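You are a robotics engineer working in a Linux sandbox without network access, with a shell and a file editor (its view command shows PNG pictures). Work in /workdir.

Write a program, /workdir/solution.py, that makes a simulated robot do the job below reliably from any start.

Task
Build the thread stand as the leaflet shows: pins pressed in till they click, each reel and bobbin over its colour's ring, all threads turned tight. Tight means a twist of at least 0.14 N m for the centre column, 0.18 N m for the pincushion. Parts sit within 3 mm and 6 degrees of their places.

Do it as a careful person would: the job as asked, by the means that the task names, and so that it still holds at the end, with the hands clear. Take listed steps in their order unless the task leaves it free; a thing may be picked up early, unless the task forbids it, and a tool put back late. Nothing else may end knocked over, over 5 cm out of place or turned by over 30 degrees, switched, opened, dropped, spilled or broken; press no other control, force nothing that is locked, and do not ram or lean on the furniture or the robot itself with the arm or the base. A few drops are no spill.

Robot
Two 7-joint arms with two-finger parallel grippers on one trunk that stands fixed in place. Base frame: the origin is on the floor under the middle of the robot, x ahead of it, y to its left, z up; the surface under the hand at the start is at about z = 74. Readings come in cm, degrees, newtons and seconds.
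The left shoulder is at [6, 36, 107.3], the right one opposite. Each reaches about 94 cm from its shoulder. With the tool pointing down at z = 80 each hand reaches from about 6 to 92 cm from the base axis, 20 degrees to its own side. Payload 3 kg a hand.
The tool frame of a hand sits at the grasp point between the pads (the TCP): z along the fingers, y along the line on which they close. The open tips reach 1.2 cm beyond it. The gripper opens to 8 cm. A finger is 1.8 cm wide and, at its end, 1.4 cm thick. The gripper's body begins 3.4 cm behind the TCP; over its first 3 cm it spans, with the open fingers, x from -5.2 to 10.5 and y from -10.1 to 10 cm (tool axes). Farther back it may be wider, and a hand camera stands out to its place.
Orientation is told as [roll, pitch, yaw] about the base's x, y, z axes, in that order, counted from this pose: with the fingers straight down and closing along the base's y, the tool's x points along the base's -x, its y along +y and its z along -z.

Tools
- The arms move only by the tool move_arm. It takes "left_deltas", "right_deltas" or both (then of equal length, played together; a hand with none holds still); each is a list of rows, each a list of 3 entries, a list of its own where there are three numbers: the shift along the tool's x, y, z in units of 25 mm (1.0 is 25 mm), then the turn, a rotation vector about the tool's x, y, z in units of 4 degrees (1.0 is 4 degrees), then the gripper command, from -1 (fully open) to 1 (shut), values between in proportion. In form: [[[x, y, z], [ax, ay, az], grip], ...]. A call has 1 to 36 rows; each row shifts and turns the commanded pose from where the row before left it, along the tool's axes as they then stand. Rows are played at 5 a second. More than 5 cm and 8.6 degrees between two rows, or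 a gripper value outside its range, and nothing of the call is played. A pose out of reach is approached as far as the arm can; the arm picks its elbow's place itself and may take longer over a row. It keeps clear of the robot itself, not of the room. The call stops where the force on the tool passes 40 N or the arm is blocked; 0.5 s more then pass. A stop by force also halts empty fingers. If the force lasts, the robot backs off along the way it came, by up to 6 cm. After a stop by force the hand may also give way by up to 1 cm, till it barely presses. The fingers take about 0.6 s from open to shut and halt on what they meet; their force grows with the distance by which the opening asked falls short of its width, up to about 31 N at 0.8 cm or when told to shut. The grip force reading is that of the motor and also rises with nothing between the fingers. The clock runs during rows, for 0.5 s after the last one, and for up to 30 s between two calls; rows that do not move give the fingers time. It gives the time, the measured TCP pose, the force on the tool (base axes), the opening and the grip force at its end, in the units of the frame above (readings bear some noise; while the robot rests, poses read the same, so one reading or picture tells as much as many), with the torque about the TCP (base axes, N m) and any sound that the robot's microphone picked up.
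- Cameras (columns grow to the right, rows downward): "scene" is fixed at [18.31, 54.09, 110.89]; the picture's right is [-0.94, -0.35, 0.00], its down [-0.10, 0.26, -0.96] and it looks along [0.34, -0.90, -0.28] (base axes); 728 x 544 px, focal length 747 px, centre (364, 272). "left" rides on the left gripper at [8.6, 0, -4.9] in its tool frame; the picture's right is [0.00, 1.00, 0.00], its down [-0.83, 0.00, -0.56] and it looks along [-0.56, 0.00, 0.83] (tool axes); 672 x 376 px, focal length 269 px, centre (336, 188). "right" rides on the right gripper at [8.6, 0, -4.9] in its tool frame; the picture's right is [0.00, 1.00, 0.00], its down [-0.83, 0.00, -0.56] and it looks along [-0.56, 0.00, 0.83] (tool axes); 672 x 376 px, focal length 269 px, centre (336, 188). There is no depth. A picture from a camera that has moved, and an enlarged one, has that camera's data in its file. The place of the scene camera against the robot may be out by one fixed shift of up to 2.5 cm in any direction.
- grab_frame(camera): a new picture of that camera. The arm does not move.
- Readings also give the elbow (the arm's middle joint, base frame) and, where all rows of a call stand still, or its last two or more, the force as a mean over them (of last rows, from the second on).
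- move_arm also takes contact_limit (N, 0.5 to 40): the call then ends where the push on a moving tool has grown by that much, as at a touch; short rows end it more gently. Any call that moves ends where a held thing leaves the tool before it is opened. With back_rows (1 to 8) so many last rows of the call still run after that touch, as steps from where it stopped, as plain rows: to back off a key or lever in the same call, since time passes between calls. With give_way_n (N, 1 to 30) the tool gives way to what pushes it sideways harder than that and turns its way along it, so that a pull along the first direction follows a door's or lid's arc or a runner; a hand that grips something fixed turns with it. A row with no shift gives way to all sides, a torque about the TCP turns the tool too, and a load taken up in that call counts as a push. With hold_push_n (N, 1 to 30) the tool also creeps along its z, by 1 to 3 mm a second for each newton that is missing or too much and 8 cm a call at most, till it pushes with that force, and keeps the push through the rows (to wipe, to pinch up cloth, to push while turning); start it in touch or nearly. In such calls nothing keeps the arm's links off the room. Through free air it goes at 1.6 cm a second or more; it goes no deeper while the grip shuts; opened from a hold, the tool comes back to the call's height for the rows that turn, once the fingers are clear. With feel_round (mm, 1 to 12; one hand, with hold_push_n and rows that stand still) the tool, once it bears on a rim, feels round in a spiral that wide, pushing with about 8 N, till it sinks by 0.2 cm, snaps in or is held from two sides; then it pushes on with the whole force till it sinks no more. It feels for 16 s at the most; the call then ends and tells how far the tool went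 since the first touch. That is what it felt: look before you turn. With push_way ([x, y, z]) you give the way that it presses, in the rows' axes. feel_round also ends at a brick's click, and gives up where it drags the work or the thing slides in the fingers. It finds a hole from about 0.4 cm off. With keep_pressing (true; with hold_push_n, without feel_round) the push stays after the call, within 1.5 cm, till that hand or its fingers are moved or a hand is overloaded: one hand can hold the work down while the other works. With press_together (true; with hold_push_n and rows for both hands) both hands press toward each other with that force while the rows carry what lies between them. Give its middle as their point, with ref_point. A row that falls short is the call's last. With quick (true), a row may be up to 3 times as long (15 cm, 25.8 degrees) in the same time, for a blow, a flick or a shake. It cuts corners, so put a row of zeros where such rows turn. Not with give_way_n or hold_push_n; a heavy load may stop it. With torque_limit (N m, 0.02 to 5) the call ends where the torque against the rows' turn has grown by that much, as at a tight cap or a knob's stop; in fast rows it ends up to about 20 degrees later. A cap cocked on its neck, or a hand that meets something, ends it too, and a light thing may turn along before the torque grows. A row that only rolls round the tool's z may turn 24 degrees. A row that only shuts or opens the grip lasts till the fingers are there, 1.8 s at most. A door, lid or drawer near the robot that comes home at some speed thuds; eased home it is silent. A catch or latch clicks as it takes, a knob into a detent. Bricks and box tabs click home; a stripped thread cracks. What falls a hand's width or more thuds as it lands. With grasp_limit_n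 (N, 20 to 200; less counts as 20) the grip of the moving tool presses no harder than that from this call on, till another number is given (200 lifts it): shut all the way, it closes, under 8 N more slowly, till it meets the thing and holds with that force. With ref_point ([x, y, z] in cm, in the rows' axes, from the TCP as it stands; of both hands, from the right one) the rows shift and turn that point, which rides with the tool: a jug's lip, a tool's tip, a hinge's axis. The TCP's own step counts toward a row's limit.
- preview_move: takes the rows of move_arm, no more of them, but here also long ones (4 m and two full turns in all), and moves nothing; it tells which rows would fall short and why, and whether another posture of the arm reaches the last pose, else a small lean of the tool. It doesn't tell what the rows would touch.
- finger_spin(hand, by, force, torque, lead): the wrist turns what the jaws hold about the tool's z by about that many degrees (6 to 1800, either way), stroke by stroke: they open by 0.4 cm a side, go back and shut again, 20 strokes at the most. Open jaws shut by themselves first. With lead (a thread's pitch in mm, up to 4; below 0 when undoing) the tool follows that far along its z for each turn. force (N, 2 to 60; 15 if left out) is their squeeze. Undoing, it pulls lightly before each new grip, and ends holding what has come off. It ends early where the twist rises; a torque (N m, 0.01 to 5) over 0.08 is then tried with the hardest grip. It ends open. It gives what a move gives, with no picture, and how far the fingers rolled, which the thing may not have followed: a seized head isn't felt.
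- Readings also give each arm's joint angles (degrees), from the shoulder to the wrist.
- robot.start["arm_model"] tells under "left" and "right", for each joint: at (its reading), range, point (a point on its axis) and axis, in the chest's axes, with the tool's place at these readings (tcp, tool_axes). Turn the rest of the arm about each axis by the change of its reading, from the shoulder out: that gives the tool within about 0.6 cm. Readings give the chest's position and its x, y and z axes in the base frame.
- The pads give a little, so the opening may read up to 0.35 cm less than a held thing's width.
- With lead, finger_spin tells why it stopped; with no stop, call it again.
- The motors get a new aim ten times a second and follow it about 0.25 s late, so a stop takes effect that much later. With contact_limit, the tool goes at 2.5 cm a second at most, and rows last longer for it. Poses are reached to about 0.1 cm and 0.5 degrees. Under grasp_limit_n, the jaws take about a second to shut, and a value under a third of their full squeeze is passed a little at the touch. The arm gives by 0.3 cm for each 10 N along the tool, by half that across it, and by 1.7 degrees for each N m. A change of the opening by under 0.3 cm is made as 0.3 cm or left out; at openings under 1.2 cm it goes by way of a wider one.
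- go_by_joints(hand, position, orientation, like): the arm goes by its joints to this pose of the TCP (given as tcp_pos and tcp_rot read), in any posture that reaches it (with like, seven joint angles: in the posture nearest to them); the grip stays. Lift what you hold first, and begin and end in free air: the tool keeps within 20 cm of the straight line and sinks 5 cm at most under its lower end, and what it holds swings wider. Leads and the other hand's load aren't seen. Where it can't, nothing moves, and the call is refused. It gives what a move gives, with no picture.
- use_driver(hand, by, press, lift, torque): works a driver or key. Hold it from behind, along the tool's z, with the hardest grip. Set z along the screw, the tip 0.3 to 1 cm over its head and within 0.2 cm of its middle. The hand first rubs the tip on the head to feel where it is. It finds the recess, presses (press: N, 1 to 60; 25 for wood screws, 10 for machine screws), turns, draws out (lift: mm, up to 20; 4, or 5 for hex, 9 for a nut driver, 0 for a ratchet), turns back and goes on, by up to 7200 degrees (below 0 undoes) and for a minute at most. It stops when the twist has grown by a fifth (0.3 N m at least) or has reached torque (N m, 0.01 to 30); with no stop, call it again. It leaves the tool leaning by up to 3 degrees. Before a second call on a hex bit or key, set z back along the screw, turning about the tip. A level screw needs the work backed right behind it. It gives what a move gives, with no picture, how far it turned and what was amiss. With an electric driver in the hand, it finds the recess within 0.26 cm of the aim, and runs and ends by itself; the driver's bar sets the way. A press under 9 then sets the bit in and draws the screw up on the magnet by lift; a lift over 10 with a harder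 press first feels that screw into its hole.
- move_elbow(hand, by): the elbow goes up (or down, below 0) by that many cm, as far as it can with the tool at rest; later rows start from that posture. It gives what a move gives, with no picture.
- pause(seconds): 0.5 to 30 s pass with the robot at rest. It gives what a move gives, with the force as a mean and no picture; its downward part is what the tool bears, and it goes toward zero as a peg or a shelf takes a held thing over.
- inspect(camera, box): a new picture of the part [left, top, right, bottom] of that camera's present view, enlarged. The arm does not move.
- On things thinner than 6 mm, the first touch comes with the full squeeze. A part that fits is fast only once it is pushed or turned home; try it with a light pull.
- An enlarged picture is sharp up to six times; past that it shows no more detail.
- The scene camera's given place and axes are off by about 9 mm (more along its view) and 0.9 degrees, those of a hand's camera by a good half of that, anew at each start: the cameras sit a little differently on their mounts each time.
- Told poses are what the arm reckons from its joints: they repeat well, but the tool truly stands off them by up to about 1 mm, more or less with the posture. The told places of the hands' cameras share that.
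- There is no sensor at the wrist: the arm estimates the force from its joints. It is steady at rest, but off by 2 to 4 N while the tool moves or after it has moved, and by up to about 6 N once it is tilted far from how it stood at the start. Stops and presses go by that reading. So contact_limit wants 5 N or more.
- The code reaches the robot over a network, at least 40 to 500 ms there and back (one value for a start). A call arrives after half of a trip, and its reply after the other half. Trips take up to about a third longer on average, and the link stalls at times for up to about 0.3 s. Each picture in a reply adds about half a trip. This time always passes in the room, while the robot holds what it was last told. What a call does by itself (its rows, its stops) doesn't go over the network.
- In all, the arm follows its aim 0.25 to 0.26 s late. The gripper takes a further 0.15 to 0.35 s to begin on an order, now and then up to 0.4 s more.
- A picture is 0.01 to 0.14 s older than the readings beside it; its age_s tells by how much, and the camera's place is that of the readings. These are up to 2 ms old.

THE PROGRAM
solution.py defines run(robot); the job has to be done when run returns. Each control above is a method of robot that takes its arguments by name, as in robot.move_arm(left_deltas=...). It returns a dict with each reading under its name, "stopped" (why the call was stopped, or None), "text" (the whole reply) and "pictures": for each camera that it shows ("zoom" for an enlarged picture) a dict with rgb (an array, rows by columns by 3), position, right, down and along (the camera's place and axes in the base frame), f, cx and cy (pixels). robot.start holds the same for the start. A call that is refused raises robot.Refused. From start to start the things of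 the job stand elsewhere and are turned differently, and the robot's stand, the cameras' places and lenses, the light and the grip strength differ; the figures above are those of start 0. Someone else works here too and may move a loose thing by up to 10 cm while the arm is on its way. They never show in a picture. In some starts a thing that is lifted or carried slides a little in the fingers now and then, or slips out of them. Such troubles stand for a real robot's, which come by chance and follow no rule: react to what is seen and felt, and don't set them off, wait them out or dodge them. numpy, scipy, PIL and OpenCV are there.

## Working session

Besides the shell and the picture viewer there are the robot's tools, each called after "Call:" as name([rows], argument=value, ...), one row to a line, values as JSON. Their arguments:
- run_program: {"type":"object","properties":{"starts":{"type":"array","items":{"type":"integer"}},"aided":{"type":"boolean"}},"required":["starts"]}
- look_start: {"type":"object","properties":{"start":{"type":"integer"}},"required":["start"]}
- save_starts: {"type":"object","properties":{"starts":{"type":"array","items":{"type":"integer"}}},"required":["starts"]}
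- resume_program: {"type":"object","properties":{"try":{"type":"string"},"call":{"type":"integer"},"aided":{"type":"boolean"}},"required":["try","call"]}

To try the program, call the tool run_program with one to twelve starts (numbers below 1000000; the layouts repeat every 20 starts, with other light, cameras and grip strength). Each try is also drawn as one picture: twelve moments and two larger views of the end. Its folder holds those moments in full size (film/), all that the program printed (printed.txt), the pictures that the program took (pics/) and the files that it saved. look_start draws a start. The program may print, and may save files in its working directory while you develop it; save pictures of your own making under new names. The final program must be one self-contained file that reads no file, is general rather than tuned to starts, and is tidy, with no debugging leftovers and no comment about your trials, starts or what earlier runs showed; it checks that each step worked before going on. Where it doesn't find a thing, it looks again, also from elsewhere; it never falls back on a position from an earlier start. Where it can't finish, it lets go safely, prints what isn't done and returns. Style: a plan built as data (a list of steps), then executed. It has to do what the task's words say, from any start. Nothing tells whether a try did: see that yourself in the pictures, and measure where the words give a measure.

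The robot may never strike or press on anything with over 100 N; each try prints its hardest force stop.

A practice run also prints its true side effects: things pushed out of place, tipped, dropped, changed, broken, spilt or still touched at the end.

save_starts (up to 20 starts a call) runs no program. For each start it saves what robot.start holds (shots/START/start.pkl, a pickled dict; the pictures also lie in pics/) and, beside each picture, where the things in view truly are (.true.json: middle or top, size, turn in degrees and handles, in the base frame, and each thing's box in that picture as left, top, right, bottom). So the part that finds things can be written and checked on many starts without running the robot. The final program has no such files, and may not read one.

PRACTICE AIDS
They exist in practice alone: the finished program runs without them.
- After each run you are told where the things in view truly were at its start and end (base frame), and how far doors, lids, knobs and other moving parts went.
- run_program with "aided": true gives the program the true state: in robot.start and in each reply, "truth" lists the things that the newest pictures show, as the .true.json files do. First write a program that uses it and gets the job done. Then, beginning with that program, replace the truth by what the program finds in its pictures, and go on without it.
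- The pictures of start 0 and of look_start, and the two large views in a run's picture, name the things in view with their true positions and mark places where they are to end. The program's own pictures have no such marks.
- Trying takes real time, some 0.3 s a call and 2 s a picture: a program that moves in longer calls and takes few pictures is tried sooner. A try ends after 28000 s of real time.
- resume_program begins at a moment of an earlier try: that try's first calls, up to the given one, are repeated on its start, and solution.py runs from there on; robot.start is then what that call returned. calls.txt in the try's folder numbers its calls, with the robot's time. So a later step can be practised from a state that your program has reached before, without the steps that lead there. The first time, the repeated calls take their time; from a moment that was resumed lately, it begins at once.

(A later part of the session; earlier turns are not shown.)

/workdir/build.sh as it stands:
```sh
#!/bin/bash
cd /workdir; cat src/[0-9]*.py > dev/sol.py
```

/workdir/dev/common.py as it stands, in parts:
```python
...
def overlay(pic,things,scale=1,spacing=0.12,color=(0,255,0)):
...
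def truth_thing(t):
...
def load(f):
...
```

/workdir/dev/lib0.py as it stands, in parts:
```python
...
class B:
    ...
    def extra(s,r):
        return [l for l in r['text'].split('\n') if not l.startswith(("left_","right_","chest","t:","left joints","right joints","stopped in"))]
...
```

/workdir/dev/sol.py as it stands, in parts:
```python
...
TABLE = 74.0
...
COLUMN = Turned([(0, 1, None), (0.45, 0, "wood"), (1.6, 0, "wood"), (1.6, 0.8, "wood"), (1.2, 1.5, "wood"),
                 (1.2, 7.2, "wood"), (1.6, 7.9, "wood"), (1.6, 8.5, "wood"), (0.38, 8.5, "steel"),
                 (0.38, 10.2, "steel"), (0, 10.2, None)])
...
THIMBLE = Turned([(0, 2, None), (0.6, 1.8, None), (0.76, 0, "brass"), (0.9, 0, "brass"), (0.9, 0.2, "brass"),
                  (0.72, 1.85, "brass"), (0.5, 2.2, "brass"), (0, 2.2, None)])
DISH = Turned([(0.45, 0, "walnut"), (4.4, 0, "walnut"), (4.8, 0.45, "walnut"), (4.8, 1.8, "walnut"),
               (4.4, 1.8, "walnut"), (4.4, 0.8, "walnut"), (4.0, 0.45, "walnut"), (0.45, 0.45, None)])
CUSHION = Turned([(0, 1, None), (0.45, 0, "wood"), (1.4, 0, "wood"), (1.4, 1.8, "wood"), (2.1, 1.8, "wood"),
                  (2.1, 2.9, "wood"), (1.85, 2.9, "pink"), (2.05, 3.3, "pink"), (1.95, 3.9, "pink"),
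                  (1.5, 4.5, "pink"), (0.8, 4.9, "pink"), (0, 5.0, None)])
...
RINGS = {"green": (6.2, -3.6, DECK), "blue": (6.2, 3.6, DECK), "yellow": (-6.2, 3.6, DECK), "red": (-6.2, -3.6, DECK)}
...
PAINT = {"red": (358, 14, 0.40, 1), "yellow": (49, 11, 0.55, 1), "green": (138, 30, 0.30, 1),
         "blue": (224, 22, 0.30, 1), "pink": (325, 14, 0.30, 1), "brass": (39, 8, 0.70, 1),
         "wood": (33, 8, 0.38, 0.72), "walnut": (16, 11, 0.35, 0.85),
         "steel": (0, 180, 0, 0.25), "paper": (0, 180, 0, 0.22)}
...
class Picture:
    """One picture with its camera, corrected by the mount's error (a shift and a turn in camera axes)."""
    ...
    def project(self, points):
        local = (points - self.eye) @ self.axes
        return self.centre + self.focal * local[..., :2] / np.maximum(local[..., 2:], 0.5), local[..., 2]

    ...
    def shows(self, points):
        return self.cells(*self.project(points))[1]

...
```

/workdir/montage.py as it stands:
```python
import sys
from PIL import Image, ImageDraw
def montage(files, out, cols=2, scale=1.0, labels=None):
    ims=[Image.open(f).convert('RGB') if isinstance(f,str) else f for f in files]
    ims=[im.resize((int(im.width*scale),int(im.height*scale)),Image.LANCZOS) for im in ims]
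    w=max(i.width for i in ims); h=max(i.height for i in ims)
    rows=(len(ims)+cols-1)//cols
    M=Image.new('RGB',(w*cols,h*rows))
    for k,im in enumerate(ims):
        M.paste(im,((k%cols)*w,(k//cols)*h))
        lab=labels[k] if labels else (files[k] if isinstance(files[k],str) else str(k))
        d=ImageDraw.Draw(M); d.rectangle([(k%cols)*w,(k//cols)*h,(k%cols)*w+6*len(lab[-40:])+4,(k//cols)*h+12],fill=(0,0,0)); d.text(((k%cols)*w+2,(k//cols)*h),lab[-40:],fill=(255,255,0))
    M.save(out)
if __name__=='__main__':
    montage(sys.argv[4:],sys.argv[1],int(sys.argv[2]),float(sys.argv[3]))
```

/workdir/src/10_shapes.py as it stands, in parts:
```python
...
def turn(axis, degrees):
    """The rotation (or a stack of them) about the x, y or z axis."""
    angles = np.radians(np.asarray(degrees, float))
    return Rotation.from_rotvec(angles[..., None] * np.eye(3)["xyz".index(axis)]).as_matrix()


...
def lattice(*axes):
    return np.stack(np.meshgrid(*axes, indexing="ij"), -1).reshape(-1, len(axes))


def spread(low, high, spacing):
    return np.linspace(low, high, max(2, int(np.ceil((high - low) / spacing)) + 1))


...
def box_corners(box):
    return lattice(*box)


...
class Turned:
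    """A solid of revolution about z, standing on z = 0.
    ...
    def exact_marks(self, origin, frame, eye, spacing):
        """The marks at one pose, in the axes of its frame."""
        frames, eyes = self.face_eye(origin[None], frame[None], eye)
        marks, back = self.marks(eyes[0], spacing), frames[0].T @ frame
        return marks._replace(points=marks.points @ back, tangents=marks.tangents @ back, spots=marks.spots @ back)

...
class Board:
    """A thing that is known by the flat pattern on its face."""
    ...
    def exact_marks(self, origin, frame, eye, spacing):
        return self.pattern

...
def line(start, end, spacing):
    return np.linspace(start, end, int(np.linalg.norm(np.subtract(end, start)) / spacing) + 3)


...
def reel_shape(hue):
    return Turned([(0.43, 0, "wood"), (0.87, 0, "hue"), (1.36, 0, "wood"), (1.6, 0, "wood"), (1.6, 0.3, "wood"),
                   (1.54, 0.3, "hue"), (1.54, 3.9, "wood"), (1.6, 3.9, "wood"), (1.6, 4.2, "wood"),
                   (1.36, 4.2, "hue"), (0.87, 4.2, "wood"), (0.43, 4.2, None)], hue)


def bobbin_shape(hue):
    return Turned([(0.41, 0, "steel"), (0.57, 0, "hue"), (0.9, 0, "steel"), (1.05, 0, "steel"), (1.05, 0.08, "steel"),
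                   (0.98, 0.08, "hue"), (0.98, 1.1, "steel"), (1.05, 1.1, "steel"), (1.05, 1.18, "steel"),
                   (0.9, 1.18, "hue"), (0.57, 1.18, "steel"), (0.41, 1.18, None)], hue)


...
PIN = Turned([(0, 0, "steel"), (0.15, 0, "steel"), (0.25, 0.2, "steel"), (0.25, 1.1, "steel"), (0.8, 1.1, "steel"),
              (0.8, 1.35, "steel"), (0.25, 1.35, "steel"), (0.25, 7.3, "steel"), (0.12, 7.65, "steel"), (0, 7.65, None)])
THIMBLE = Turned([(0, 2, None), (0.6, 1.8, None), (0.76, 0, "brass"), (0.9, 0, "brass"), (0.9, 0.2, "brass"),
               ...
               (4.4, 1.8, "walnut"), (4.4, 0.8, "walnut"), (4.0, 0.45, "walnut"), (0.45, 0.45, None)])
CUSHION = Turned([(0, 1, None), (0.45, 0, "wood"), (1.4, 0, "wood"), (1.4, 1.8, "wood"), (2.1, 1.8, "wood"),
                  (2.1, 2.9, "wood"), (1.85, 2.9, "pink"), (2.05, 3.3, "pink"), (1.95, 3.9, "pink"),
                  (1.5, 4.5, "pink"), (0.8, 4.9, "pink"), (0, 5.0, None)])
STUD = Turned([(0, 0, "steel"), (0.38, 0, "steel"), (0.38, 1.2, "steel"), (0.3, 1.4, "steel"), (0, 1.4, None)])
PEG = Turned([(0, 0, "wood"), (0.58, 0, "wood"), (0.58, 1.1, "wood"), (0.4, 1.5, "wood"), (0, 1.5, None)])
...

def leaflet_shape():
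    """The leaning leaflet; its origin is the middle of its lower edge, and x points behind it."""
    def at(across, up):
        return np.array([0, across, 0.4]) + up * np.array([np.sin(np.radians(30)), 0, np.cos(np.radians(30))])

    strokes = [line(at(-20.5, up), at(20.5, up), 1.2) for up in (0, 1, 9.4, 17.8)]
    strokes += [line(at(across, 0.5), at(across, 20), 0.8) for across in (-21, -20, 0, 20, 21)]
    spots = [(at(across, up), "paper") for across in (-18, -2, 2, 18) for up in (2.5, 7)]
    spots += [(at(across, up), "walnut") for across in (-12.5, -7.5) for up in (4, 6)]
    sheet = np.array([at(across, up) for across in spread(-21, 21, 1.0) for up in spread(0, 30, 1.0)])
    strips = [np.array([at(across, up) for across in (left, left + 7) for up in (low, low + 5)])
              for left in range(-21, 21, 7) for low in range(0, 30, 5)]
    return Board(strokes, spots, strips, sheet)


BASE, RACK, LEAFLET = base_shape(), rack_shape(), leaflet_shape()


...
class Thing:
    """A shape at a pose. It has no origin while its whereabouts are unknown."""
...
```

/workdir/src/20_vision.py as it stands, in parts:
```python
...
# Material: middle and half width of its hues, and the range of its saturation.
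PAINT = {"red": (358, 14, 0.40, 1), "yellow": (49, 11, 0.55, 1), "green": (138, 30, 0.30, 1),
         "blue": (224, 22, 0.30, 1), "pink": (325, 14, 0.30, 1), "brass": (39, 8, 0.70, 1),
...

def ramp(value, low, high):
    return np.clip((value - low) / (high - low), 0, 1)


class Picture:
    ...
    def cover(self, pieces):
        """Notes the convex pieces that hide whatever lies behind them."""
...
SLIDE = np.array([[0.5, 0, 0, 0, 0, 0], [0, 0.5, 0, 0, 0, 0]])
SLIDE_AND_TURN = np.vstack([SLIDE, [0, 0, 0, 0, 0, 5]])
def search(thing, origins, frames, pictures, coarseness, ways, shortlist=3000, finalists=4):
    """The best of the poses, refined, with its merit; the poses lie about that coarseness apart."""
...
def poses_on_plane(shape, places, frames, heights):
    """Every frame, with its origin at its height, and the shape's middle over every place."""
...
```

View /workdir/pics/a.png

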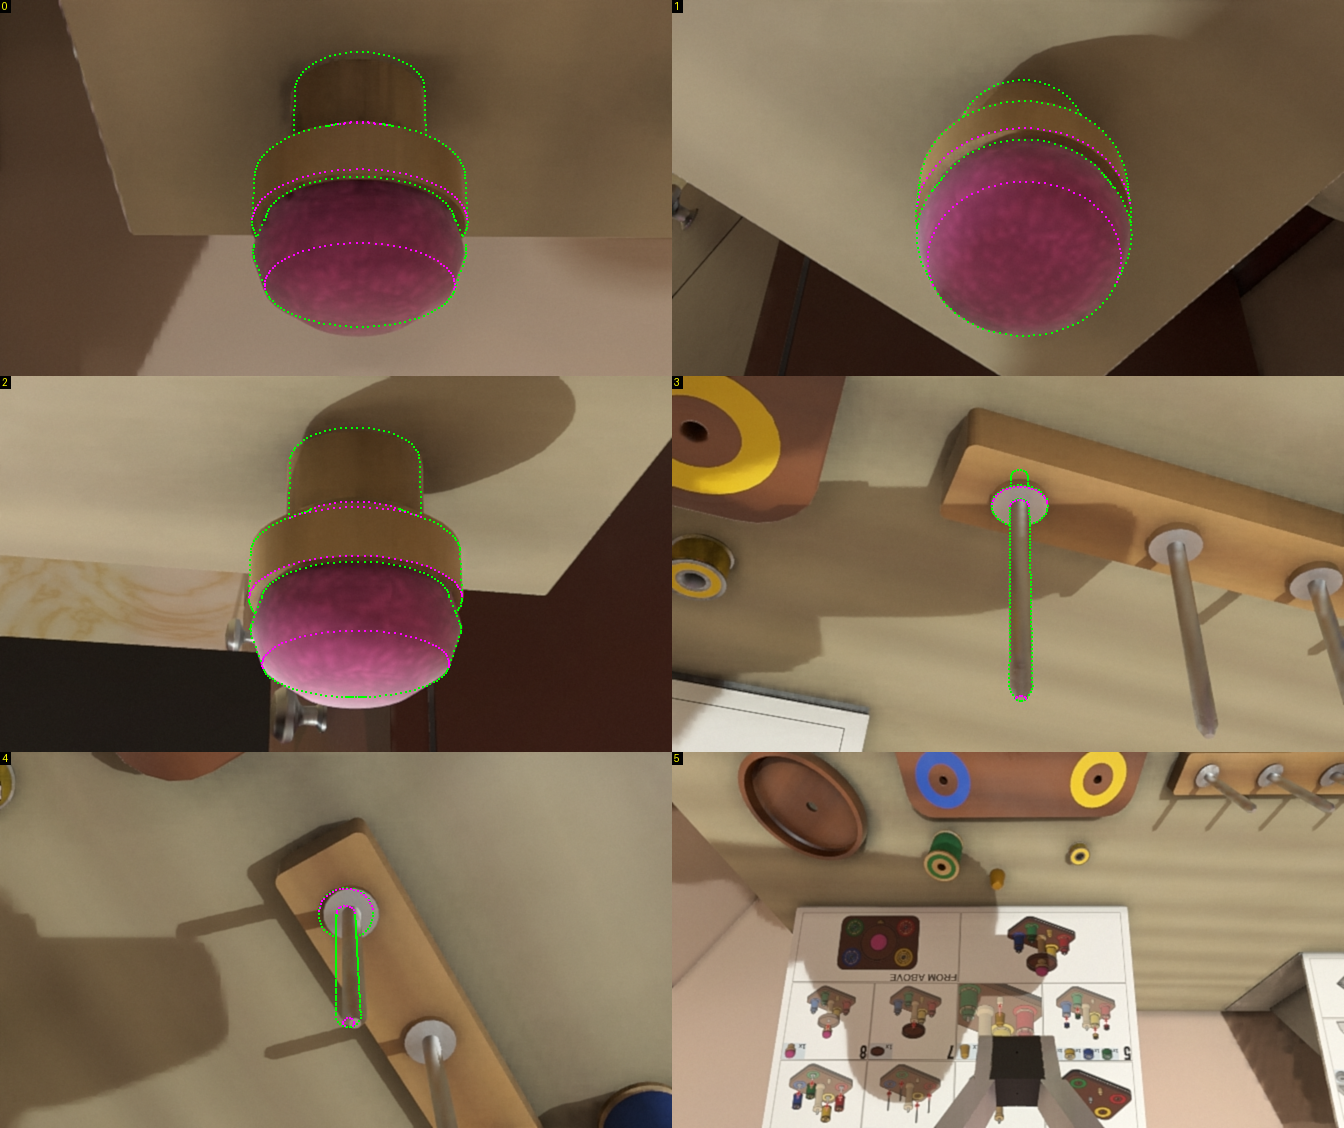

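```bash
cd /workdir; python3 - <<'E'
s=open('src/10_shapes.py').read()
old=s[s.index('CUSHION = Turned'):s.index('STUD = Turned')]
s=s.replace(old,'''CUSHION = Turned([(0, 1, None), (0.45, 0, "wood"), (1.38, 0, "wood"), (1.38, 1.7, "wood"), (2.1, 2.2, "wood"),
                  (2.1, 3.2, "wood"), (1.85, 3.2, "pink"), (2.05, 3.8, "pink"), (1.8, 4.45, "pink"),
                  (1.35, 4.8, "pink"), (0.7, 5.05, "pink"), (0, 5.1, None)])
''')
s=s.replace('(0.8, 1.35, "steel"), (0.25, 1.35, "steel")','(0.8, 1.3, "steel"), (0.25, 1.3, "steel")')
open('src/10_shapes.py','w').write(s)
E
./build.sh; cat > dev/t6.py <<'E'
from common import *
ims=[]
for f in sorted(glob.glob('/workdir/runs/0*/data.pkl')):
    D=load(f); L=[t for t in D['truth'] if t['name']=='leaflet']
    print(f[14:26],L[:1])
D=load('/workdir/runs/011_start32/data.pkl')
montage([overlay(p,[]) for k,p in D['pics'] if k in('far','near')][:8],'/workdir/pics/a.png',2,1)
E
cd dev; python3 t6.py
```

```text
/workdir/runs/009_start20/data.pkl 0.9780759084504098 [-0.21 -0.2  -0.66 -0.34 -0.65 -0.33] [-0.19 -0.23 -0.68 -0.43 -0.69 -0.21]
009_start20/ []
/workdir/runs/009_start21/data.pkl 0.856248465517399 [-0.34 -0.2  -0.2  -0.01 -0.14 -0.14] [-0.34 -0.23 -0.2  -0.08 -0.14 -0.3 ]
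009_start21/ []
/workdir/runs/009_start22/data.pkl 0.7161661305030294 [ 0.48  0.09 -1.38 -0.34 -0.28  0.15] [ 0.45  0.15 -1.45 -0.27 -0.23 -0.02]
009_start22/ []
/workdir/runs/009_start23/data.pkl 0.8592835949723736 [ 0.42 -0.23  0.04  0.05  0.16 -0.23] [ 0.42 -0.2   0.05  0.08  0.15 -0.4 ]
009_start23/ [{'name': 'leaflet', 'centre': [91.4, -20.2, 87.3], 'size': [42.0, 19.3, 26.5], 'yaw': -96.0, 'tilt': 0, 'foot_top_z': [74.0, 100.5]}]
/workdir/runs/009_start24/data.pkl 0.9713608343678061 [ 0.4  -0.54 -0.42  0.29  0.09  0.03] [ 0.25 -0.57 -0.41  0.22  0.42 -0.49]
009_start24/ []
/workdir/runs/009_start25/data.pkl 0.9818868946575094 [ 0.15 -0.09  0.03 -0.12  0.14  0.16] [ 0.09 -0.1   0.04 -0.16  0.28 -0.29]
009_start25/ []
/workdir/runs/009_start26/data.pkl 0.9786294049175922 [-0.52  0.38  0.15 -0.02 -0.06 -0.13] [-0.54  0.41  0.12  0.   -0.01 -0.18]
009_start26/ []
/workdir/runs/009_start27/data.pkl 0.8897594515236051 [-0.12 -0.   -0.26  0.41 -0.31  0.08] [-0.09  0.01 -0.28  0.42 -0.39  0.21]
009_start27/ []
/workdir/runs/009_start28/data.pkl 0.8074378565651386 [ 0.24  0.44 -1.08  0.25  0.11  0.44] [ 0.21  0.48 -1.12  0.33  0.19  0.25]
009_start28/ []
/workdir/runs/009_start29/data.pkl 0.9870366541377734 [ 0.49 -0.32  0.59  0.78  0.12 -0.02] [ 0.51 -0.32  0.57  0.73  0.06  0.18]
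009_start29/ []
010_start30/ []
/workdir/runs/011_start31/data.pkl 0.9774415158579359 [-0.37 -0.12  0.27 -0.76  0.32 -0.18] [-0.3  -0.08  0.23 -0.7   0.14 -0.02]
011_start31/ []
/workdir/runs/011_start32/data.pkl 0.9555126656137872 [-0.41  0.42 -0.25 -0.3   0.41 -0.28] [-0.36  0.41 -0.23 -0.32  0.3  -0.27]
011_start32/ []
/workdir/runs/011_start33/data.pkl 0.9000814735853055 [-0.47 -0.04  0.   -0.2  -0.18  0.58] [-0.46  0.04 -0.05 -0.09 -0.21  0.61]
011_start33/ []
/workdir/runs/011_start34/data.pkl 0.9294403661246179 [ 0.31  0.17  0.7  -0.24  0.03  0.43] [ 0.35  0.22  0.68 -0.18 -0.06  0.59]
011_start34/ []
/workdir/runs/011_start35/data.pkl 0.9781508771760855 [ 0.   -0.18 -0.09 -0.59 -0.07  0.56] [-0.05 -0.17 -0.1  -0.58  0.06  0.35]
011_start35/ []
/workdir/runs/011_start36/data.pkl 0.9857583708246238 [ 0.48 -0.31  0.55 -0.26 -0.43  0.7 ] [ 0.4  -0.25  0.5  -0.19 -0.25  0.23]
011_start36/ []
/workdir/runs/011_start37/data.pkl 0.962132908363128 [ 0.39 -0.2  -0.03 -0.15  0.04 -0.29] [ 0.34 -0.09 -0.1   0.02  0.18 -0.44]
011_start37/ []
/workdir/runs/011_start38/data.pkl 0.974824354716111 [ 0.36  0.3   0.3   0.55  0.51 -0.12] [ 0.35  0.4   0.23  0.7   0.55 -0.03]
011_start38/ []
/workdir/runs/011_start39/data.pkl 0.9927522514015437 [ 0.08 -0.49  0.55 -0.76 -0.33  0.04] [ 0.04 -0.44  0.62 -0.68 -0.22  0.04]
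011_start39/ []
```

View /workdir/pics/a.png

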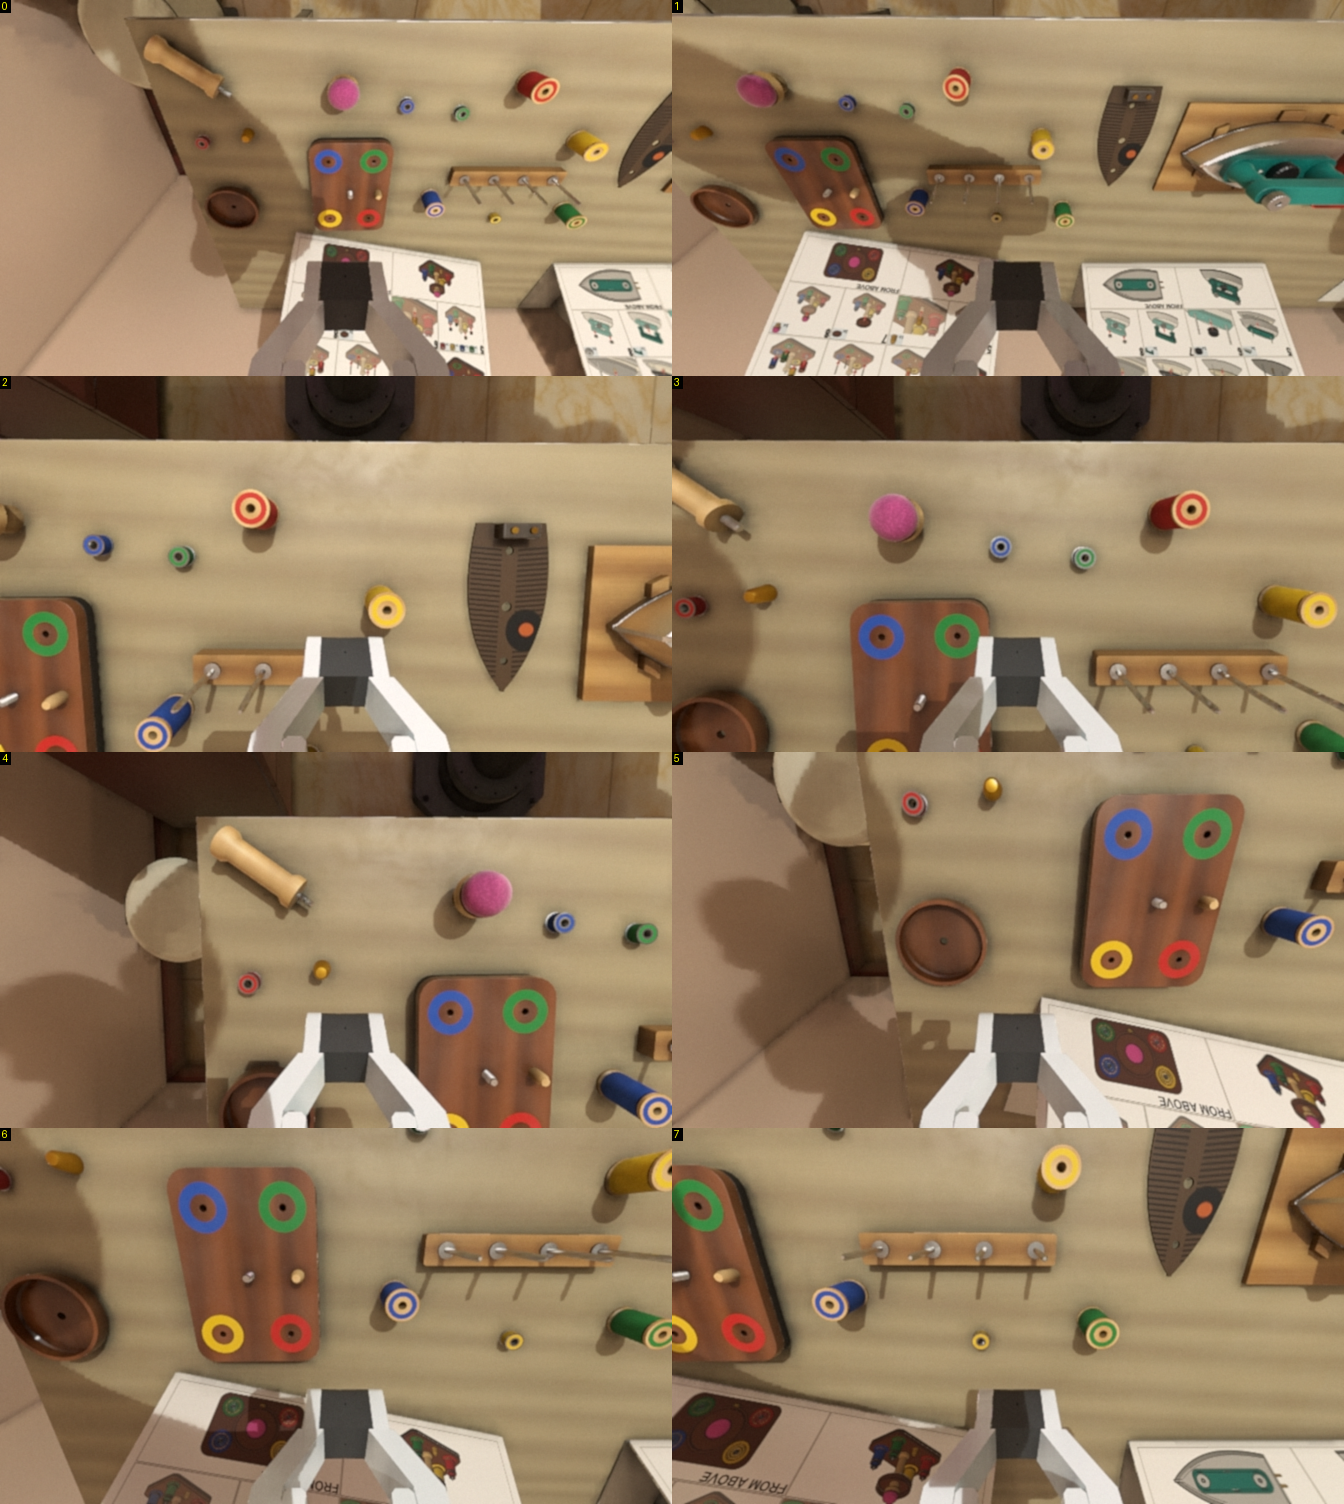

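```bash
cd /workdir; cat > dev/t7.py <<'E'
from common import *
from scipy.optimize import minimize
D=load('/workdir/runs/010_start30/data.pkl')
P=[Picture(s,D['mount']) for k,s,_ in pickle.load(open('/workdir/runs/013_start30/extra.pkl','rb')) if k=='leaflet']+[p for k,p in D['pics'] if k in('far',)]
def ray(p,u,z):
    d=p.axes@np.append((np.array(u)-p.centre)/p.focal,1); return p.eye+d*(z-p.eye[2])/d[2]
a,b=ray(P[0],(124,155),74.3),ray(P[0],(456,154),74.3); print(a,b,np.linalg.norm(a-b))
def rect(p,x,s=20):
    o=np.array([x[0],(a+b)[1]/2,74.]); F=turn('z',x[1]); up=F@[np.sin(np.radians(x[2])),0,np.cos(np.radians(x[2]))]
    g=lattice(np.arange(33,-2,-1/s),np.arange(23,-23,-1/s)); W=o+g[:,:1]*up+g[:,1:]*F[:,1]
    px,_=p.project(W); sh=(35*s,46*s)
    return cv2.remap(p.rgb,px[:,0].reshape(sh).astype(np.float32),px[:,1].reshape(sh).astype(np.float32),cv2.INTER_LINEAR)
def hp(im):
    g=np.log(im.mean(2)+10); return (cv2.GaussianBlur(g,(0,0),1)-cv2.GaussianBlur(g,(0,0),5))[45:160,15:215]
def cost(x):
    H=[hp(rect(p,x,5)) for p in P]; return -sum((H[i]*H[j]).mean() for i in range(len(H)) for j in range(i))
r=min((minimize(cost,[(a+b)[0]/2,0,l],method='Powell',options=dict(maxfev=250)) for l in (25,30)),key=lambda r:r.fun); print(r.x,r.fun)
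im=Image.fromarray(np.clip(rect(P[0],r.x,24),0,255).astype(np.uint8)); d=ImageDraw.Draw(im)
for v in range(0,33,2): d.line([0,(33-v)*24,20,(33-v)*24],fill=(255,0,0)); d.text((22,(33-v)*24-5),str(v),fill=(255,0,0))
for v in range(-22,23,2): d.line([(23-v)*24,820,(23-v)*24,840],fill=(255,0,0)); d.text(((23-v)*24,808),str(v),fill=(255,0,0))
im.save('/workdir/pics/a.png')
E
cd dev; python3 t7.py
```

```text
[ 74.92334034 -50.08511354  74.3       ] [74.78073529 -7.41863787 74.3       ] 42.66671398172524
[74.07068438 -0.16531839 30.74375231] -0.12886079
```

View /workdir/pics/a.png

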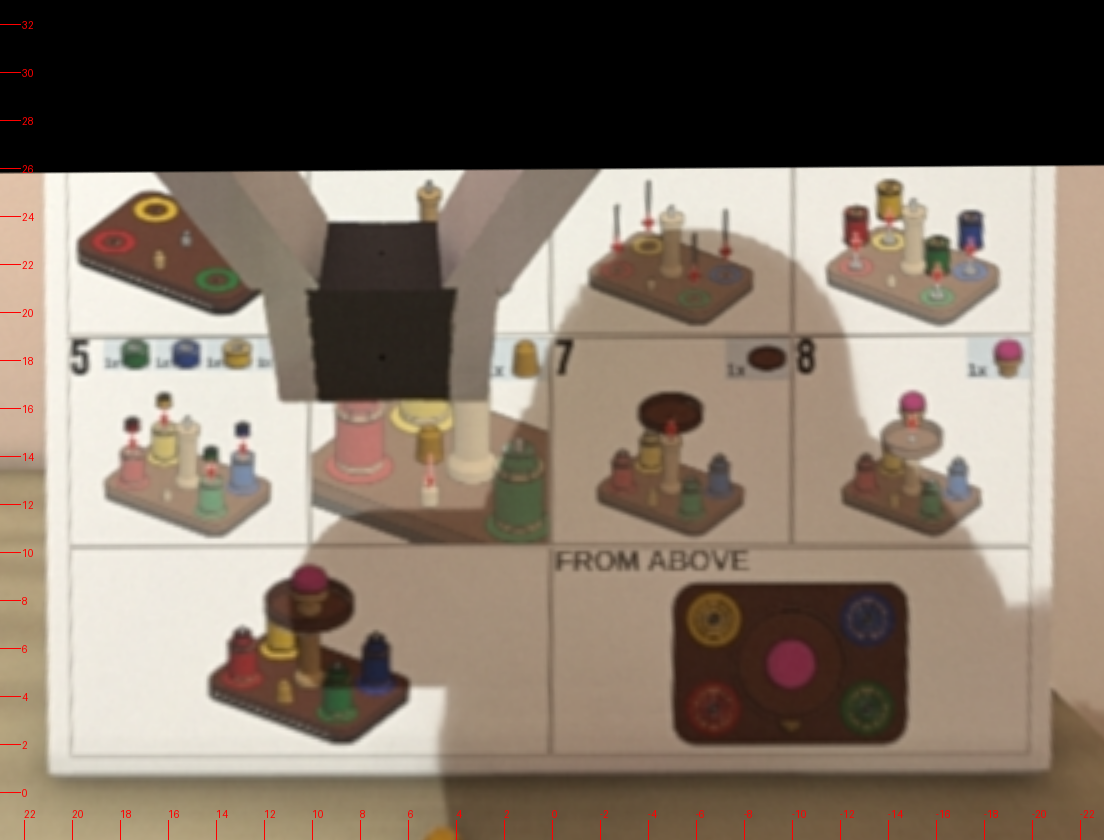

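```bash
cd /workdir; python3 - <<'E'
s=open('src/10_shapes.py').read()
old=s[s.index('def leaflet_shape'):s.index('BASE, RACK, LEAFLET =')]
s=s.replace(old,'''def leaflet_shape():
    """The leaning leaflet; its origin is under the middle of its lower edge, and x points behind it."""
    def at(across, up):
        return np.array([up * np.sin(np.radians(30)), across, up * np.cos(np.radians(30))])

    strokes = [line(at(-20.5, up), at(20.5, up), 1.2) for up in (0.8, 1.6, 10.3, 19)]
    strokes += [line(at(across, 1.6), at(across, 20), 0.8) for across in (-21, -20, 0, 20, 21)]
    strokes += [line(at(across, 2.5), at(across, 8.2), 0.5) for across in (-14.8, -5)]
    spots = [(at(across, up), "paper") for across in (-18, -2, 2, 18) for up in (2.5, 7)]
    spots += [(at(across, 5.3), "walnut") for across in (-14, -13, -7, -6)]
    sheet = np.array([at(across, up) for across in spread(-21, 21, 1.0) for up in spread(0, 30.5, 1.0)])
    strips = [np.array([at(across, up) for across in (left, left + 7) for up in (low + 0.8, low + 5.8)])
              for left in range(-21, 21, 7) for low in range(0, 30, 5)]
    return Board(strokes, spots, strips, sheet)


''')
open('src/10_shapes.py','w').write(s)
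E
./build.sh; cat > dev/t8.py <<'E'
from common import *
import collections
rows=collections.defaultdict(list)
for f in sorted(glob.glob('/workdir/runs/0*/data.pkl')):
    D=load(f); pics=[p for k,p in D['pics'] if k=='near']
    th=[x for x in (truth_thing(t) for t in D['truth']) if x is not None]+[D['base']]
    acc=collections.defaultdict(list)
    for p in pics:
        hsv=cv2.cvtColor(cv2.GaussianBlur(p.rgb,(0,0),0.7)/255,cv2.COLOR_RGB2HSV)
        for t in th:
            m=t.shape.exact_marks(t.origin,t.frame,p.eye,0.3)
            px,dep=p.project(t.at(m.spots)); ok=p.shows(t.at(m.spots))&~((px[:,1]>250)&(np.abs(px[:,0]-336)<125))
            for (u,v),mat in zip(px[ok],m.materials[ok]):
                kind=t.name.split()[-1]
                acc[(mat,kind)].append(hsv[int(v+.5),int(u+.5)])
    for k,v in acc.items(): rows[k].append(np.array(v))
for k in sorted(rows):
    mid=PAINT[k[0]][0]
    H=[(r[:,0]-mid+180)%360-180+mid for r in rows[k]]
    med=[np.median(h) for h in H]; sm=[np.median(r[:,1]) for r in rows[k]]
    a=np.vstack(rows[k]); h=np.concatenate(H)
    print(k,len(rows[k]),'hue med',np.round([min(med),max(med)]),'all',np.percentile(h,[10,50,90]).round(),'sat med',np.round([min(sm),max(sm)],2),'all',np.percentile(a[:,1],[10,50,90]).round(2),'val',np.percentile(a[:,2],[10,50,90]).round(2))
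E
cd dev; python3 t8.py
```

```text
('blue', 'base') 20 hue med [222. 400.] all [222. 223. 225.] sat med [0.32 0.7 ] all [0.38 0.61 0.67] val [0.59 0.68 0.78]
('blue', 'bobbin') 20 hue med [218. 257.] all [221. 227. 297.] sat med [0.19 0.53] all [0.08 0.34 0.53] val [0.24 0.57 0.76]
('blue', 'reel') 20 hue med [221. 245.] all [223. 227. 367.] sat med [0.27 0.64] all [0.14 0.48 0.61] val [0.21 0.49 0.77]
('brass', 'thimble') 20 hue med [33. 44.] all [34. 37. 43.] sat med [0.7  0.87] all [0.54 0.82 0.89] val [0.4  0.51 0.79]
('green', 'base') 20 hue med [117. 137.] all [122. 127. 130.] sat med [0.51 0.61] all [0.5  0.55 0.6 ] val [0.52 0.58 0.63]
('green', 'bobbin') 20 hue med [ 84. 147.] all [ 80. 112. 126.] sat med [0.21 0.46] all [0.17 0.37 0.5 ] val [0.21 0.51 0.67]
('green', 'reel') 20 hue med [ 95. 124.] all [ 58. 108. 125.] sat med [0.46 0.55] all [0.39 0.53 0.59] val [0.21 0.41 0.66]
('pink', 'pincushion') 2 hue med [337. 345.] all [335. 345. 354.] sat med [0.53 0.6 ] all [0.43 0.56 0.61] val [0.48 0.55 0.7 ]
('red', 'base') 20 hue med [362. 395.] all [362. 363. 365.] sat med [0.35 0.77] all [0.67 0.73 0.78] val [0.74 0.82 0.98]
('red', 'bobbin') 20 hue med [363. 370.] all [363. 366. 374.] sat med [0.39 0.69] all [0.33 0.58 0.74] val [0.3  0.63 0.8 ]
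('red', 'reel') 20 hue med [364. 369.] all [364. 367. 382.] sat med [0.61 0.8 ] all [0.5  0.74 0.83] val [0.34 0.59 0.92]
('steel', 'bobbin') 20 hue med [10. 58.] all [-123.   38.   99.] sat med [0.2 0.4] all [0.09 0.31 0.57] val [0.36 0.57 0.85]
('steel', 'column') 20 hue med [-43.  42.] all [29. 34. 40.] sat med [0.09 0.57] all [0.14 0.33 0.5 ] val [0.25 0.42 0.62]
('steel', 'pin') 20 hue med [27. 59.] all [28. 34. 45.] sat med [0.12 0.41] all [0.09 0.28 0.47] val [0.42 0.55 0.72]
('walnut', 'dish') 20 hue med [20. 26.] all [20. 22. 26.] sat med [0.41 0.61] all [0.45 0.56 0.71] val [0.23 0.38 0.49]
('wood', 'column') 20 hue med [31. 48.] all [32. 36. 42.] sat med [0.34 0.55] all [0.36 0.46 0.57] val [0.48 0.8  0.99]
('wood', 'pincushion') 2 hue med [31. 35.] all [20. 31. 37.] sat med [0.51 0.6 ] all [0.43 0.55 0.62] val [0.29 0.39 0.56]
('wood', 'reel') 20 hue med [31. 55.] all [25. 37. 51.] sat med [0.32 0.51] all [0.27 0.43 0.6 ] val [0.4  0.8  0.96]
('yellow', 'base') 20 hue med [32. 56.] all [44. 48. 54.] sat med [0.43 0.83] all [0.71 0.78 0.83] val [0.86 0.94 1.  ]
('yellow', 'bobbin') 20 hue med [38. 58.] all [38. 44. 50.] sat med [0.4  0.66] all [0.38 0.61 0.75] val [0.36 0.75 0.97]
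('yellow', 'reel') 20 hue med [37. 52.] all [39. 44. 52.] sat med [0.65 0.85] all [0.57 0.77 0.88] val [0.41 0.65 1.  ]
```

```bash
cd /workdir; python3 - <<'E'
s=open('src/20_vision.py').read()
old=s[s.index('PAINT = {'):s.index('def ramp')]
s=s.replace(old,'''PAINT = {"red": (4, 11, 0.42, 1), "yellow": (47, 10, 0.58, 1), "green": (118, 38, 0.30, 1),
         "blue": (230, 25, 0.22, 1), "pink": (336, 16, 0.35, 1), "brass": (38, 7, 0.70, 1),
         "wood": (35, 8, 0.38, 0.66), "walnut": (19, 8, 0.40, 0.85),
         "steel": (0, 180, 0, 0.32), "paper": (0, 180, 0, 0.24)}


''')
open('src/20_vision.py','w').write(s)
E
./build.sh; cat > dev/t9.py <<'E'
from common import *
def fingers(w):
    out=[]
    for s in (1,-1):
        out.append(box_corners(((-.9,.9),(s*w/2,s*(w/2+1.4)),(-.7,1.2))))
        out.append(np.vstack([box_corners(((-.9,.9),(s*w/2,s*(w/2+1.4)),(-.7,))),box_corners(((-1,1),(s*(w/2+.8),s*(w/2+2.7)),(-3.4,)))]))
    return out
files=sorted(glob.glob('/workdir/runs/0*/data.pkl'))
if len(sys.argv)>1: files=[f for f in files if any(f'start{a}/' in f for a in sys.argv[1:])]
for f in files:
    D=load(f); t0=time.time()
    w=8 if '009_' in f else 0
    allp=[(k,p,[q@R.T+pos for q in fingers(w)]) for (k,p),(_,_,(pos,R)) in zip(D['pics'],D['shots']) if k in('far','near')]
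    known=[D['base']]
    def covered(kinds):
        out=[]
        for k,p,fi in allp:
            if k in kinds:
                p.cover(fi+[t.at(pc) for t in known for pc in t.shape.pieces]); out.append(p)
        return out
    T={t['name']:t for t in D['truth']}; rc=np.mean([t['centre'] for t in D['truth'] if t['name']=='reel pin'],0)
    far=covered(['far'])
    rack,m=search(Thing('rack',RACK),*poses_on_plane(RACK,lattice(spread(35,90,.6),spread(-30,25,.6)),turn('z',np.arange(-90,90,6)),TABLE),far,0.6,SLIDE_AND_TURN)
    msg=f[14:25]+f' rack {m:.2f} {(rack.origin-rc)[:2].round(1)}'
    leaf,m=search(Thing('leaflet',LEAFLET),*poses_on_plane(LEAFLET,rack.origin[:2]+lattice(spread(15,45,1),spread(-45,0,1))+[0,0],turn('z',np.arange(-25,25,2.5)),TABLE),far,1.0,2*SLIDE_AND_TURN)
    msg+=f' leaf {m:.2f} {(leaf.origin-rack.origin)[:2].round(1)} {np.degrees(np.arctan2(leaf.frame[1,0],leaf.frame[0,0])):.0f} |'
    known.append(leaf); t1=time.time()
    names=[('button dish',DISH),('centre column',COLUMN),('pincushion',CUSHION)]+[(h+' reel',reel_shape(h)) for h in RINGS]+[(h+' bobbin',bobbin_shape(h)) for h in RINGS]+[('thimble',THIMBLE)]
    for n,sh in names:
        pics=covered(['far','near']); c=float(np.clip(0.3*sh.radius,0.3,0.6))
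        if sh is COLUMN: c=0.6
        places=rack.origin[:2]+lattice(spread(-24,25,c),spread(-56,20,c))
        for k in known+[rack]:
            from scipy.spatial import cKDTree
            places=places[cKDTree(k.at(k.shape.skin)[k.shape.skin[:,2]<8,:2]).query(places)[0]>0.7*sh.radius]
        if sh is COLUMN: o,fr=poses_on_plane(sh,places,turn('z',np.arange(0,360,10))@turn('y',90),TABLE+1.6); ways=SLIDE_AND_TURN
        else: o,fr=poses_on_plane(sh,places,[np.eye(3)],TABLE); ways=SLIDE
        th,m=search(Thing(n,sh),o,fr,pics,c,ways)
        err=np.linalg.norm((th.centre-T[n]['centre'])[:2]) if n in T and th else -1
        far_=np.linalg.norm(o+fr@sh.middle-th.centre,axis=1)>4
        th2,m2=search(Thing(n,sh),o[far_],fr[far_],pics,c,ways)
        msg+=f' {n[:1]+n.split()[-1][:3]} {m:.2f}/{m2:.2f}'+('' if err<0.35 else f' ERR{err:.1f}')
        known.append(th)
    print(msg,round(t1-t0,1),round(time.time()-t1,1),flush=True)
E
cd dev; (python3 t9.py 20 21 22 23 24 25 26 27 28 29 > /tmp/o1 2>&1 &  python3 t9.py 30 31 32 33 34 35 36 37 38 39 > /tmp/o2 2>&1; wait); cat /tmp/o1 /tmp/o2
```

```text
009_start20 rack 0.83 [-0.1 -0. ] leaf 0.78 [ 13.5 -13. ] -1 | bdis 0.88/0.31 ccol 0.74/0.54 ERR1.7 ppin 0.83/0.26 gree 0.86/0.72 bree 0.80/0.72 yree 0.89/0.72 rree 0.90/0.25 gbob 0.90/0.23 bbob 0.89/0.23 ybob 0.72/0.23 rbob 0.84/0.23 tthi 0.92/0.27 1.9 35.5
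009_start21 rack 0.77 [-0.1  0.1] leaf 0.74 [ 14.8 -23. ] 0 | bdis 0.85/0.24 ccol 0.75/0.47 ppin 0.78/0.25 gree 0.71/0.68 bree 0.74/0.68 yree 0.89/0.57 rree 0.77/0.22 gbob 0.82/0.25 bbob 0.82/0.25 ybob 0.47/0.25 ERR43.8 rbob 0.81/0.25 tthi 0.38/0.19 ERR43.9 1.8 34.5
009_start22 rack 0.46 [22.2 23.5] leaf 0.31 [20.1 -1.2] 1 | bdis 0.38/0.36 ERR39.1 ccol 0.47/0.42 ERR91.2 ppin 0.40/0.32 gree 0.24/0.24 ERR57.4 bree 0.24/0.23 ERR13.5 yree 0.30/0.24 ERR34.5 rree 0.84/0.31 gbob 0.41/0.39 ERR49.1 bbob 0.35/0.26 ERR73.8 ybob 0.26/0.25 ERR28.4 rbob 0.76/0.30 tthi 0.85/0.25 2.0 30.2
009_start23 rack 0.82 [-0.1  0.1] leaf 0.82 [ 16.7 -10.4] -6 | bdis 0.89/0.19 ccol 0.80/0.49 ppin 0.87/0.29 gree 0.83/0.66 bree 0.81/0.66 yree 0.90/0.25 rree 0.90/0.25 gbob 0.89/0.22 bbob 0.88/0.22 ybob 0.76/0.48 rbob 0.81/0.22 tthi 0.89/0.20 1.5 39.6
009_start24 rack 0.81 [-0.2  0. ] leaf 0.68 [ 19.  -21.3] -5 | bdis 0.88/0.25 ccol 0.59/0.43 ERR51.4 ppin 0.83/0.23 gree 0.84/0.27 bree 0.81/0.27 yree 0.88/0.27 rree 0.89/0.28 gbob 0.87/0.36 bbob 0.90/0.18 ybob 0.67/0.51 rbob 0.77/0.18 tthi 0.86/0.23 1.8 30.4
009_start25 rack 0.85 [-0.2  0.2] leaf 0.80 [ 13.9 -22.9] 1 | bdis 0.91/0.21 ccol 0.85/0.45 ppin 0.85/0.25 gree 0.85/0.74 bree 0.77/0.74 yree 0.93/0.70 rree 0.90/0.27 gbob 0.85/0.29 bbob 0.80/0.29 ybob 0.74/0.56 rbob 0.84/0.29 tthi 0.87/0.25 1.3 27.4
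009_start26 rack 0.82 [0.  0.1] leaf 0.80 [ 16.9 -28.2] 1 | bdis 0.89/0.20 ccol 0.79/0.49 ppin 0.84/0.34 gree 0.83/0.71 bree 0.81/0.71 yree 0.91/0.71 rree 0.91/0.22 gbob 0.84/0.24 bbob 0.88/0.24 ybob 0.71/0.55 rbob 0.85/0.24 tthi 0.85/0.26 1.1 27.0
009_start27 rack 0.83 [0.1 0. ] leaf 0.77 [ 18.9 -29. ] -7 | bdis 0.93/0.23 ccol 0.46/0.45 ERR43.7 ppin 0.84/0.34 gree 0.88/0.29 bree 0.82/0.29 yree 0.90/0.30 rree 0.92/0.29 gbob 0.90/0.72 bbob 0.90/0.21 ybob 0.77/0.54 rbob 0.83/0.21 tthi 0.88/0.28 1.4 28.6
009_start28 rack 0.80 [ 0.1 -0.1] leaf 0.70 [ 19.1 -24.4] 0 | bdis 0.84/0.23 ccol 0.56/0.30 ERR1.9 ppin 0.77/0.24 gree 0.76/0.62 bree 0.78/0.62 yree 0.81/0.62 rree 0.80/0.17 gbob 0.87/0.23 bbob 0.88/0.23 ybob 0.62/0.23 ERR35.0 rbob 0.85/0.23 tthi 0.40/0.21 ERR34.6 1.1 27.6
009_start29 rack 0.86 [-0.1  0. ] leaf 0.74 [ 16.6 -14.3] -1 | bdis 0.92/0.21 ccol 0.59/0.49 ERR23.1 ppin 0.88/0.29 gree 0.77/0.66 bree 0.77/0.66 yree 0.83/0.66 rree 0.84/0.29 gbob 0.90/0.73 bbob 0.87/0.22 ybob 0.74/0.54 rbob 0.83/0.21 tthi 0.87/0.25 1.2 25.4
010_start30 rack 0.83 [-0.  -0.1] leaf 0.77 [ 14.8 -29.8] 1 | bdis 0.92/0.29 ccol 0.81/0.50 ERR1.7 ppin 0.88/0.28 gree 0.80/0.71 bree 0.80/0.71 yree 0.91/0.71 rree 0.88/0.25 gbob 0.90/0.71 bbob 0.88/0.24 ybob 0.71/0.44 rbob 0.76/0.24 tthi 0.86/0.27 1.8 34.7
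011_start31 rack 0.84 [0.1 0.1] leaf 0.79 [ 19.7 -12.6] -5 | bdis 0.90/0.25 ccol 0.82/0.53 ppin 0.90/0.33 gree 0.87/0.72 bree 0.80/0.72 yree 0.90/0.72 rree 0.90/0.24 gbob 0.83/0.24 bbob 0.79/0.24 ybob 0.76/0.56 rbob 0.71/0.24 tthi 0.87/0.20 1.1 27.8
011_start32 rack 0.82 [-0.1  0.2] leaf 0.74 [ 18.8 -16.7] -13 | bdis 0.87/0.26 ccol 0.66/0.57 ppin 0.85/0.26 gree 0.74/0.73 bree 0.79/0.73 yree 0.92/0.33 rree 0.90/0.30 gbob 0.85/0.72 bbob 0.86/0.19 ybob 0.65/0.19 rbob 0.77/0.19 tthi 0.87/0.19 1.5 31.5
011_start33 rack 0.82 [-0.1  0. ] leaf 0.75 [ 19.2 -21.1] -10 | bdis 0.87/0.24 ccol 0.65/0.56 ERR0.4 ppin 0.83/0.27 gree 0.80/0.71 bree 0.81/0.71 yree 0.90/0.25 rree 0.87/0.25 gbob 0.74/0.71 bbob 0.88/0.19 ybob 0.70/0.19 rbob 0.74/0.19 tthi 0.92/0.25 1.2 32.2
011_start34 rack 0.77 [-0.1 -0. ] leaf 0.78 [ 18.4 -20.2] 6 | bdis 0.88/0.24 ccol 0.81/0.42 ppin 0.86/0.21 gree 0.80/0.69 bree 0.80/0.69 yree 0.91/0.38 rree 0.84/0.25 gbob 0.81/0.70 bbob 0.89/0.27 ybob 0.76/0.49 rbob 0.72/0.27 tthi 0.88/0.24 1.4 33.2
011_start35 rack 0.82 [-0.1  0.1] leaf 0.82 [ 18.7 -14.6] -4 | bdis 0.90/0.29 ccol 0.49/0.46 ERR41.9 ppin 0.85/0.28 gree 0.84/0.73 bree 0.80/0.73 yree 0.93/0.33 rree 0.91/0.25 gbob 0.88/0.73 bbob 0.89/0.21 ybob 0.78/0.49 rbob 0.86/0.21 tthi 0.90/0.21 1.1 26.2
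011_start36 rack 0.86 [ 0.  -0.1] leaf 0.77 [ 18.4 -24.4] 8 | bdis 0.90/0.26 ccol 0.82/0.51 ppin 0.89/0.27 gree 0.84/0.72 bree 0.79/0.72 yree 0.92/0.26 rree 0.84/0.26 gbob 0.87/0.22 bbob 0.91/0.22 ybob 0.72/0.22 rbob 0.81/0.22 tthi 0.88/0.25 1.1 27.3
011_start37 rack 0.54 [-23.6 -17.7] leaf 0.33 [ 37.4 -27.6] -9 | bdis 0.87/0.43 ccol 0.77/0.50 ppin 0.36/0.32 gree 0.27/0.24 ERR24.5 bree 0.25/0.24 ERR25.0 yree 0.29/0.22 ERR21.0 rree 0.33/0.22 ERR85.0 gbob 0.21/0.19 ERR15.7 bbob 0.19/0.22 ERR19.6 ybob 0.22/0.15 ERR28.0 rbob 0.21/0.20 ERR35.9 tthi 0.20/0.18 ERR24.8 1.4 25.6
011_start38 rack 0.79 [0.  0.1] leaf 0.69 [ 16.3 -15.3] 2 | bdis 0.86/0.24 ccol 0.41/0.39 ERR13.4 ppin 0.83/0.23 gree 0.85/0.28 bree 0.82/0.28 yree 0.86/0.27 rree 0.89/0.29 gbob 0.84/0.65 bbob 0.80/0.19 ybob 0.67/0.44 rbob 0.77/0.19 tthi 0.88/0.32 1.1 25.0
011_start39 rack 0.88 [-0.1 -0.1] leaf 0.73 [ 18.7 -32.4] 1 | bdis 0.81/0.40 ccol 0.81/0.51 ppin 0.27/0.24 gree 0.80/0.75 bree 0.83/0.75 yree 0.94/0.40 rree 0.70/0.31 ERR0.5 gbob 0.34/0.28 ERR0.6 bbob 0.84/0.26 ERR0.4 ybob 0.73/0.51 rbob 0.84/0.28 tthi 0.82/0.28 1.2 28.4
```

```bash
cd /workdir/dev; cat > t10.py <<'E'
from common import *
D=load('/workdir/runs/011_start39/data.pkl')
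th=[x for x in (truth_thing(t) for t in D['truth']) if x is not None]
print([ (t['name'],t['centre']) for t in D['truth'] if 'bob' in t['name'] or 'cush' in t['name']])
for k,s,(p,R) in D['shots']: print(k,p.round(1))
ims=[overlay(p,th,spacing=0.5) for k,p in D['pics'] if k in('near',)][:4]
for st in ('009_start21','009_start28'):
    D=load(f'/workdir/runs/{st}/data.pkl'); t=truth_thing([t for t in D['truth'] if t['name']=='yellow bobbin'][0]); row=[]
    for k,p in D['pics']:
        if k in('far','near') and p.shows(t.centre):
            u,v=p.project(t.centre)[0]; row.append(overlay(p,[]).crop((u-21,v-23,u+21,v+23)).resize((168,184),Image.BICUBIC))
    M=Image.new('RGB',(672,376))
    for i,im in enumerate(row[:8]): M.paste(im,(i%4*168,i//4*188))
    ims.append(M)
montage(ims,'/workdir/pics/a.png',2,1)
E
python3 t10.py
```

```text
[('red bobbin', [31.8, -15.3, 74.6]), ('yellow bobbin', [32.3, -21.9, 74.6]), ('blue bobbin', [32.8, -45.4, 74.6]), ('green bobbin', [40.3, -34.2, 74.6])]
far [ 46.8 -38.  107.6]
far [ 46.9  -5.  107.6]
near [41.6  5.9 92.4]
near [ 41.5 -17.   92.4]
near [ 41.6 -40.   92.4]
near [ 53.6 -39.9  95.1]
near [ 53.5 -17.   95. ]
near [53.5  6.  95. ]
cal [ 44.3 -16.9  89.1]
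cal [ 45.  -21.5  97.7]
cal [ 45.2 -26.3  89.1]
```

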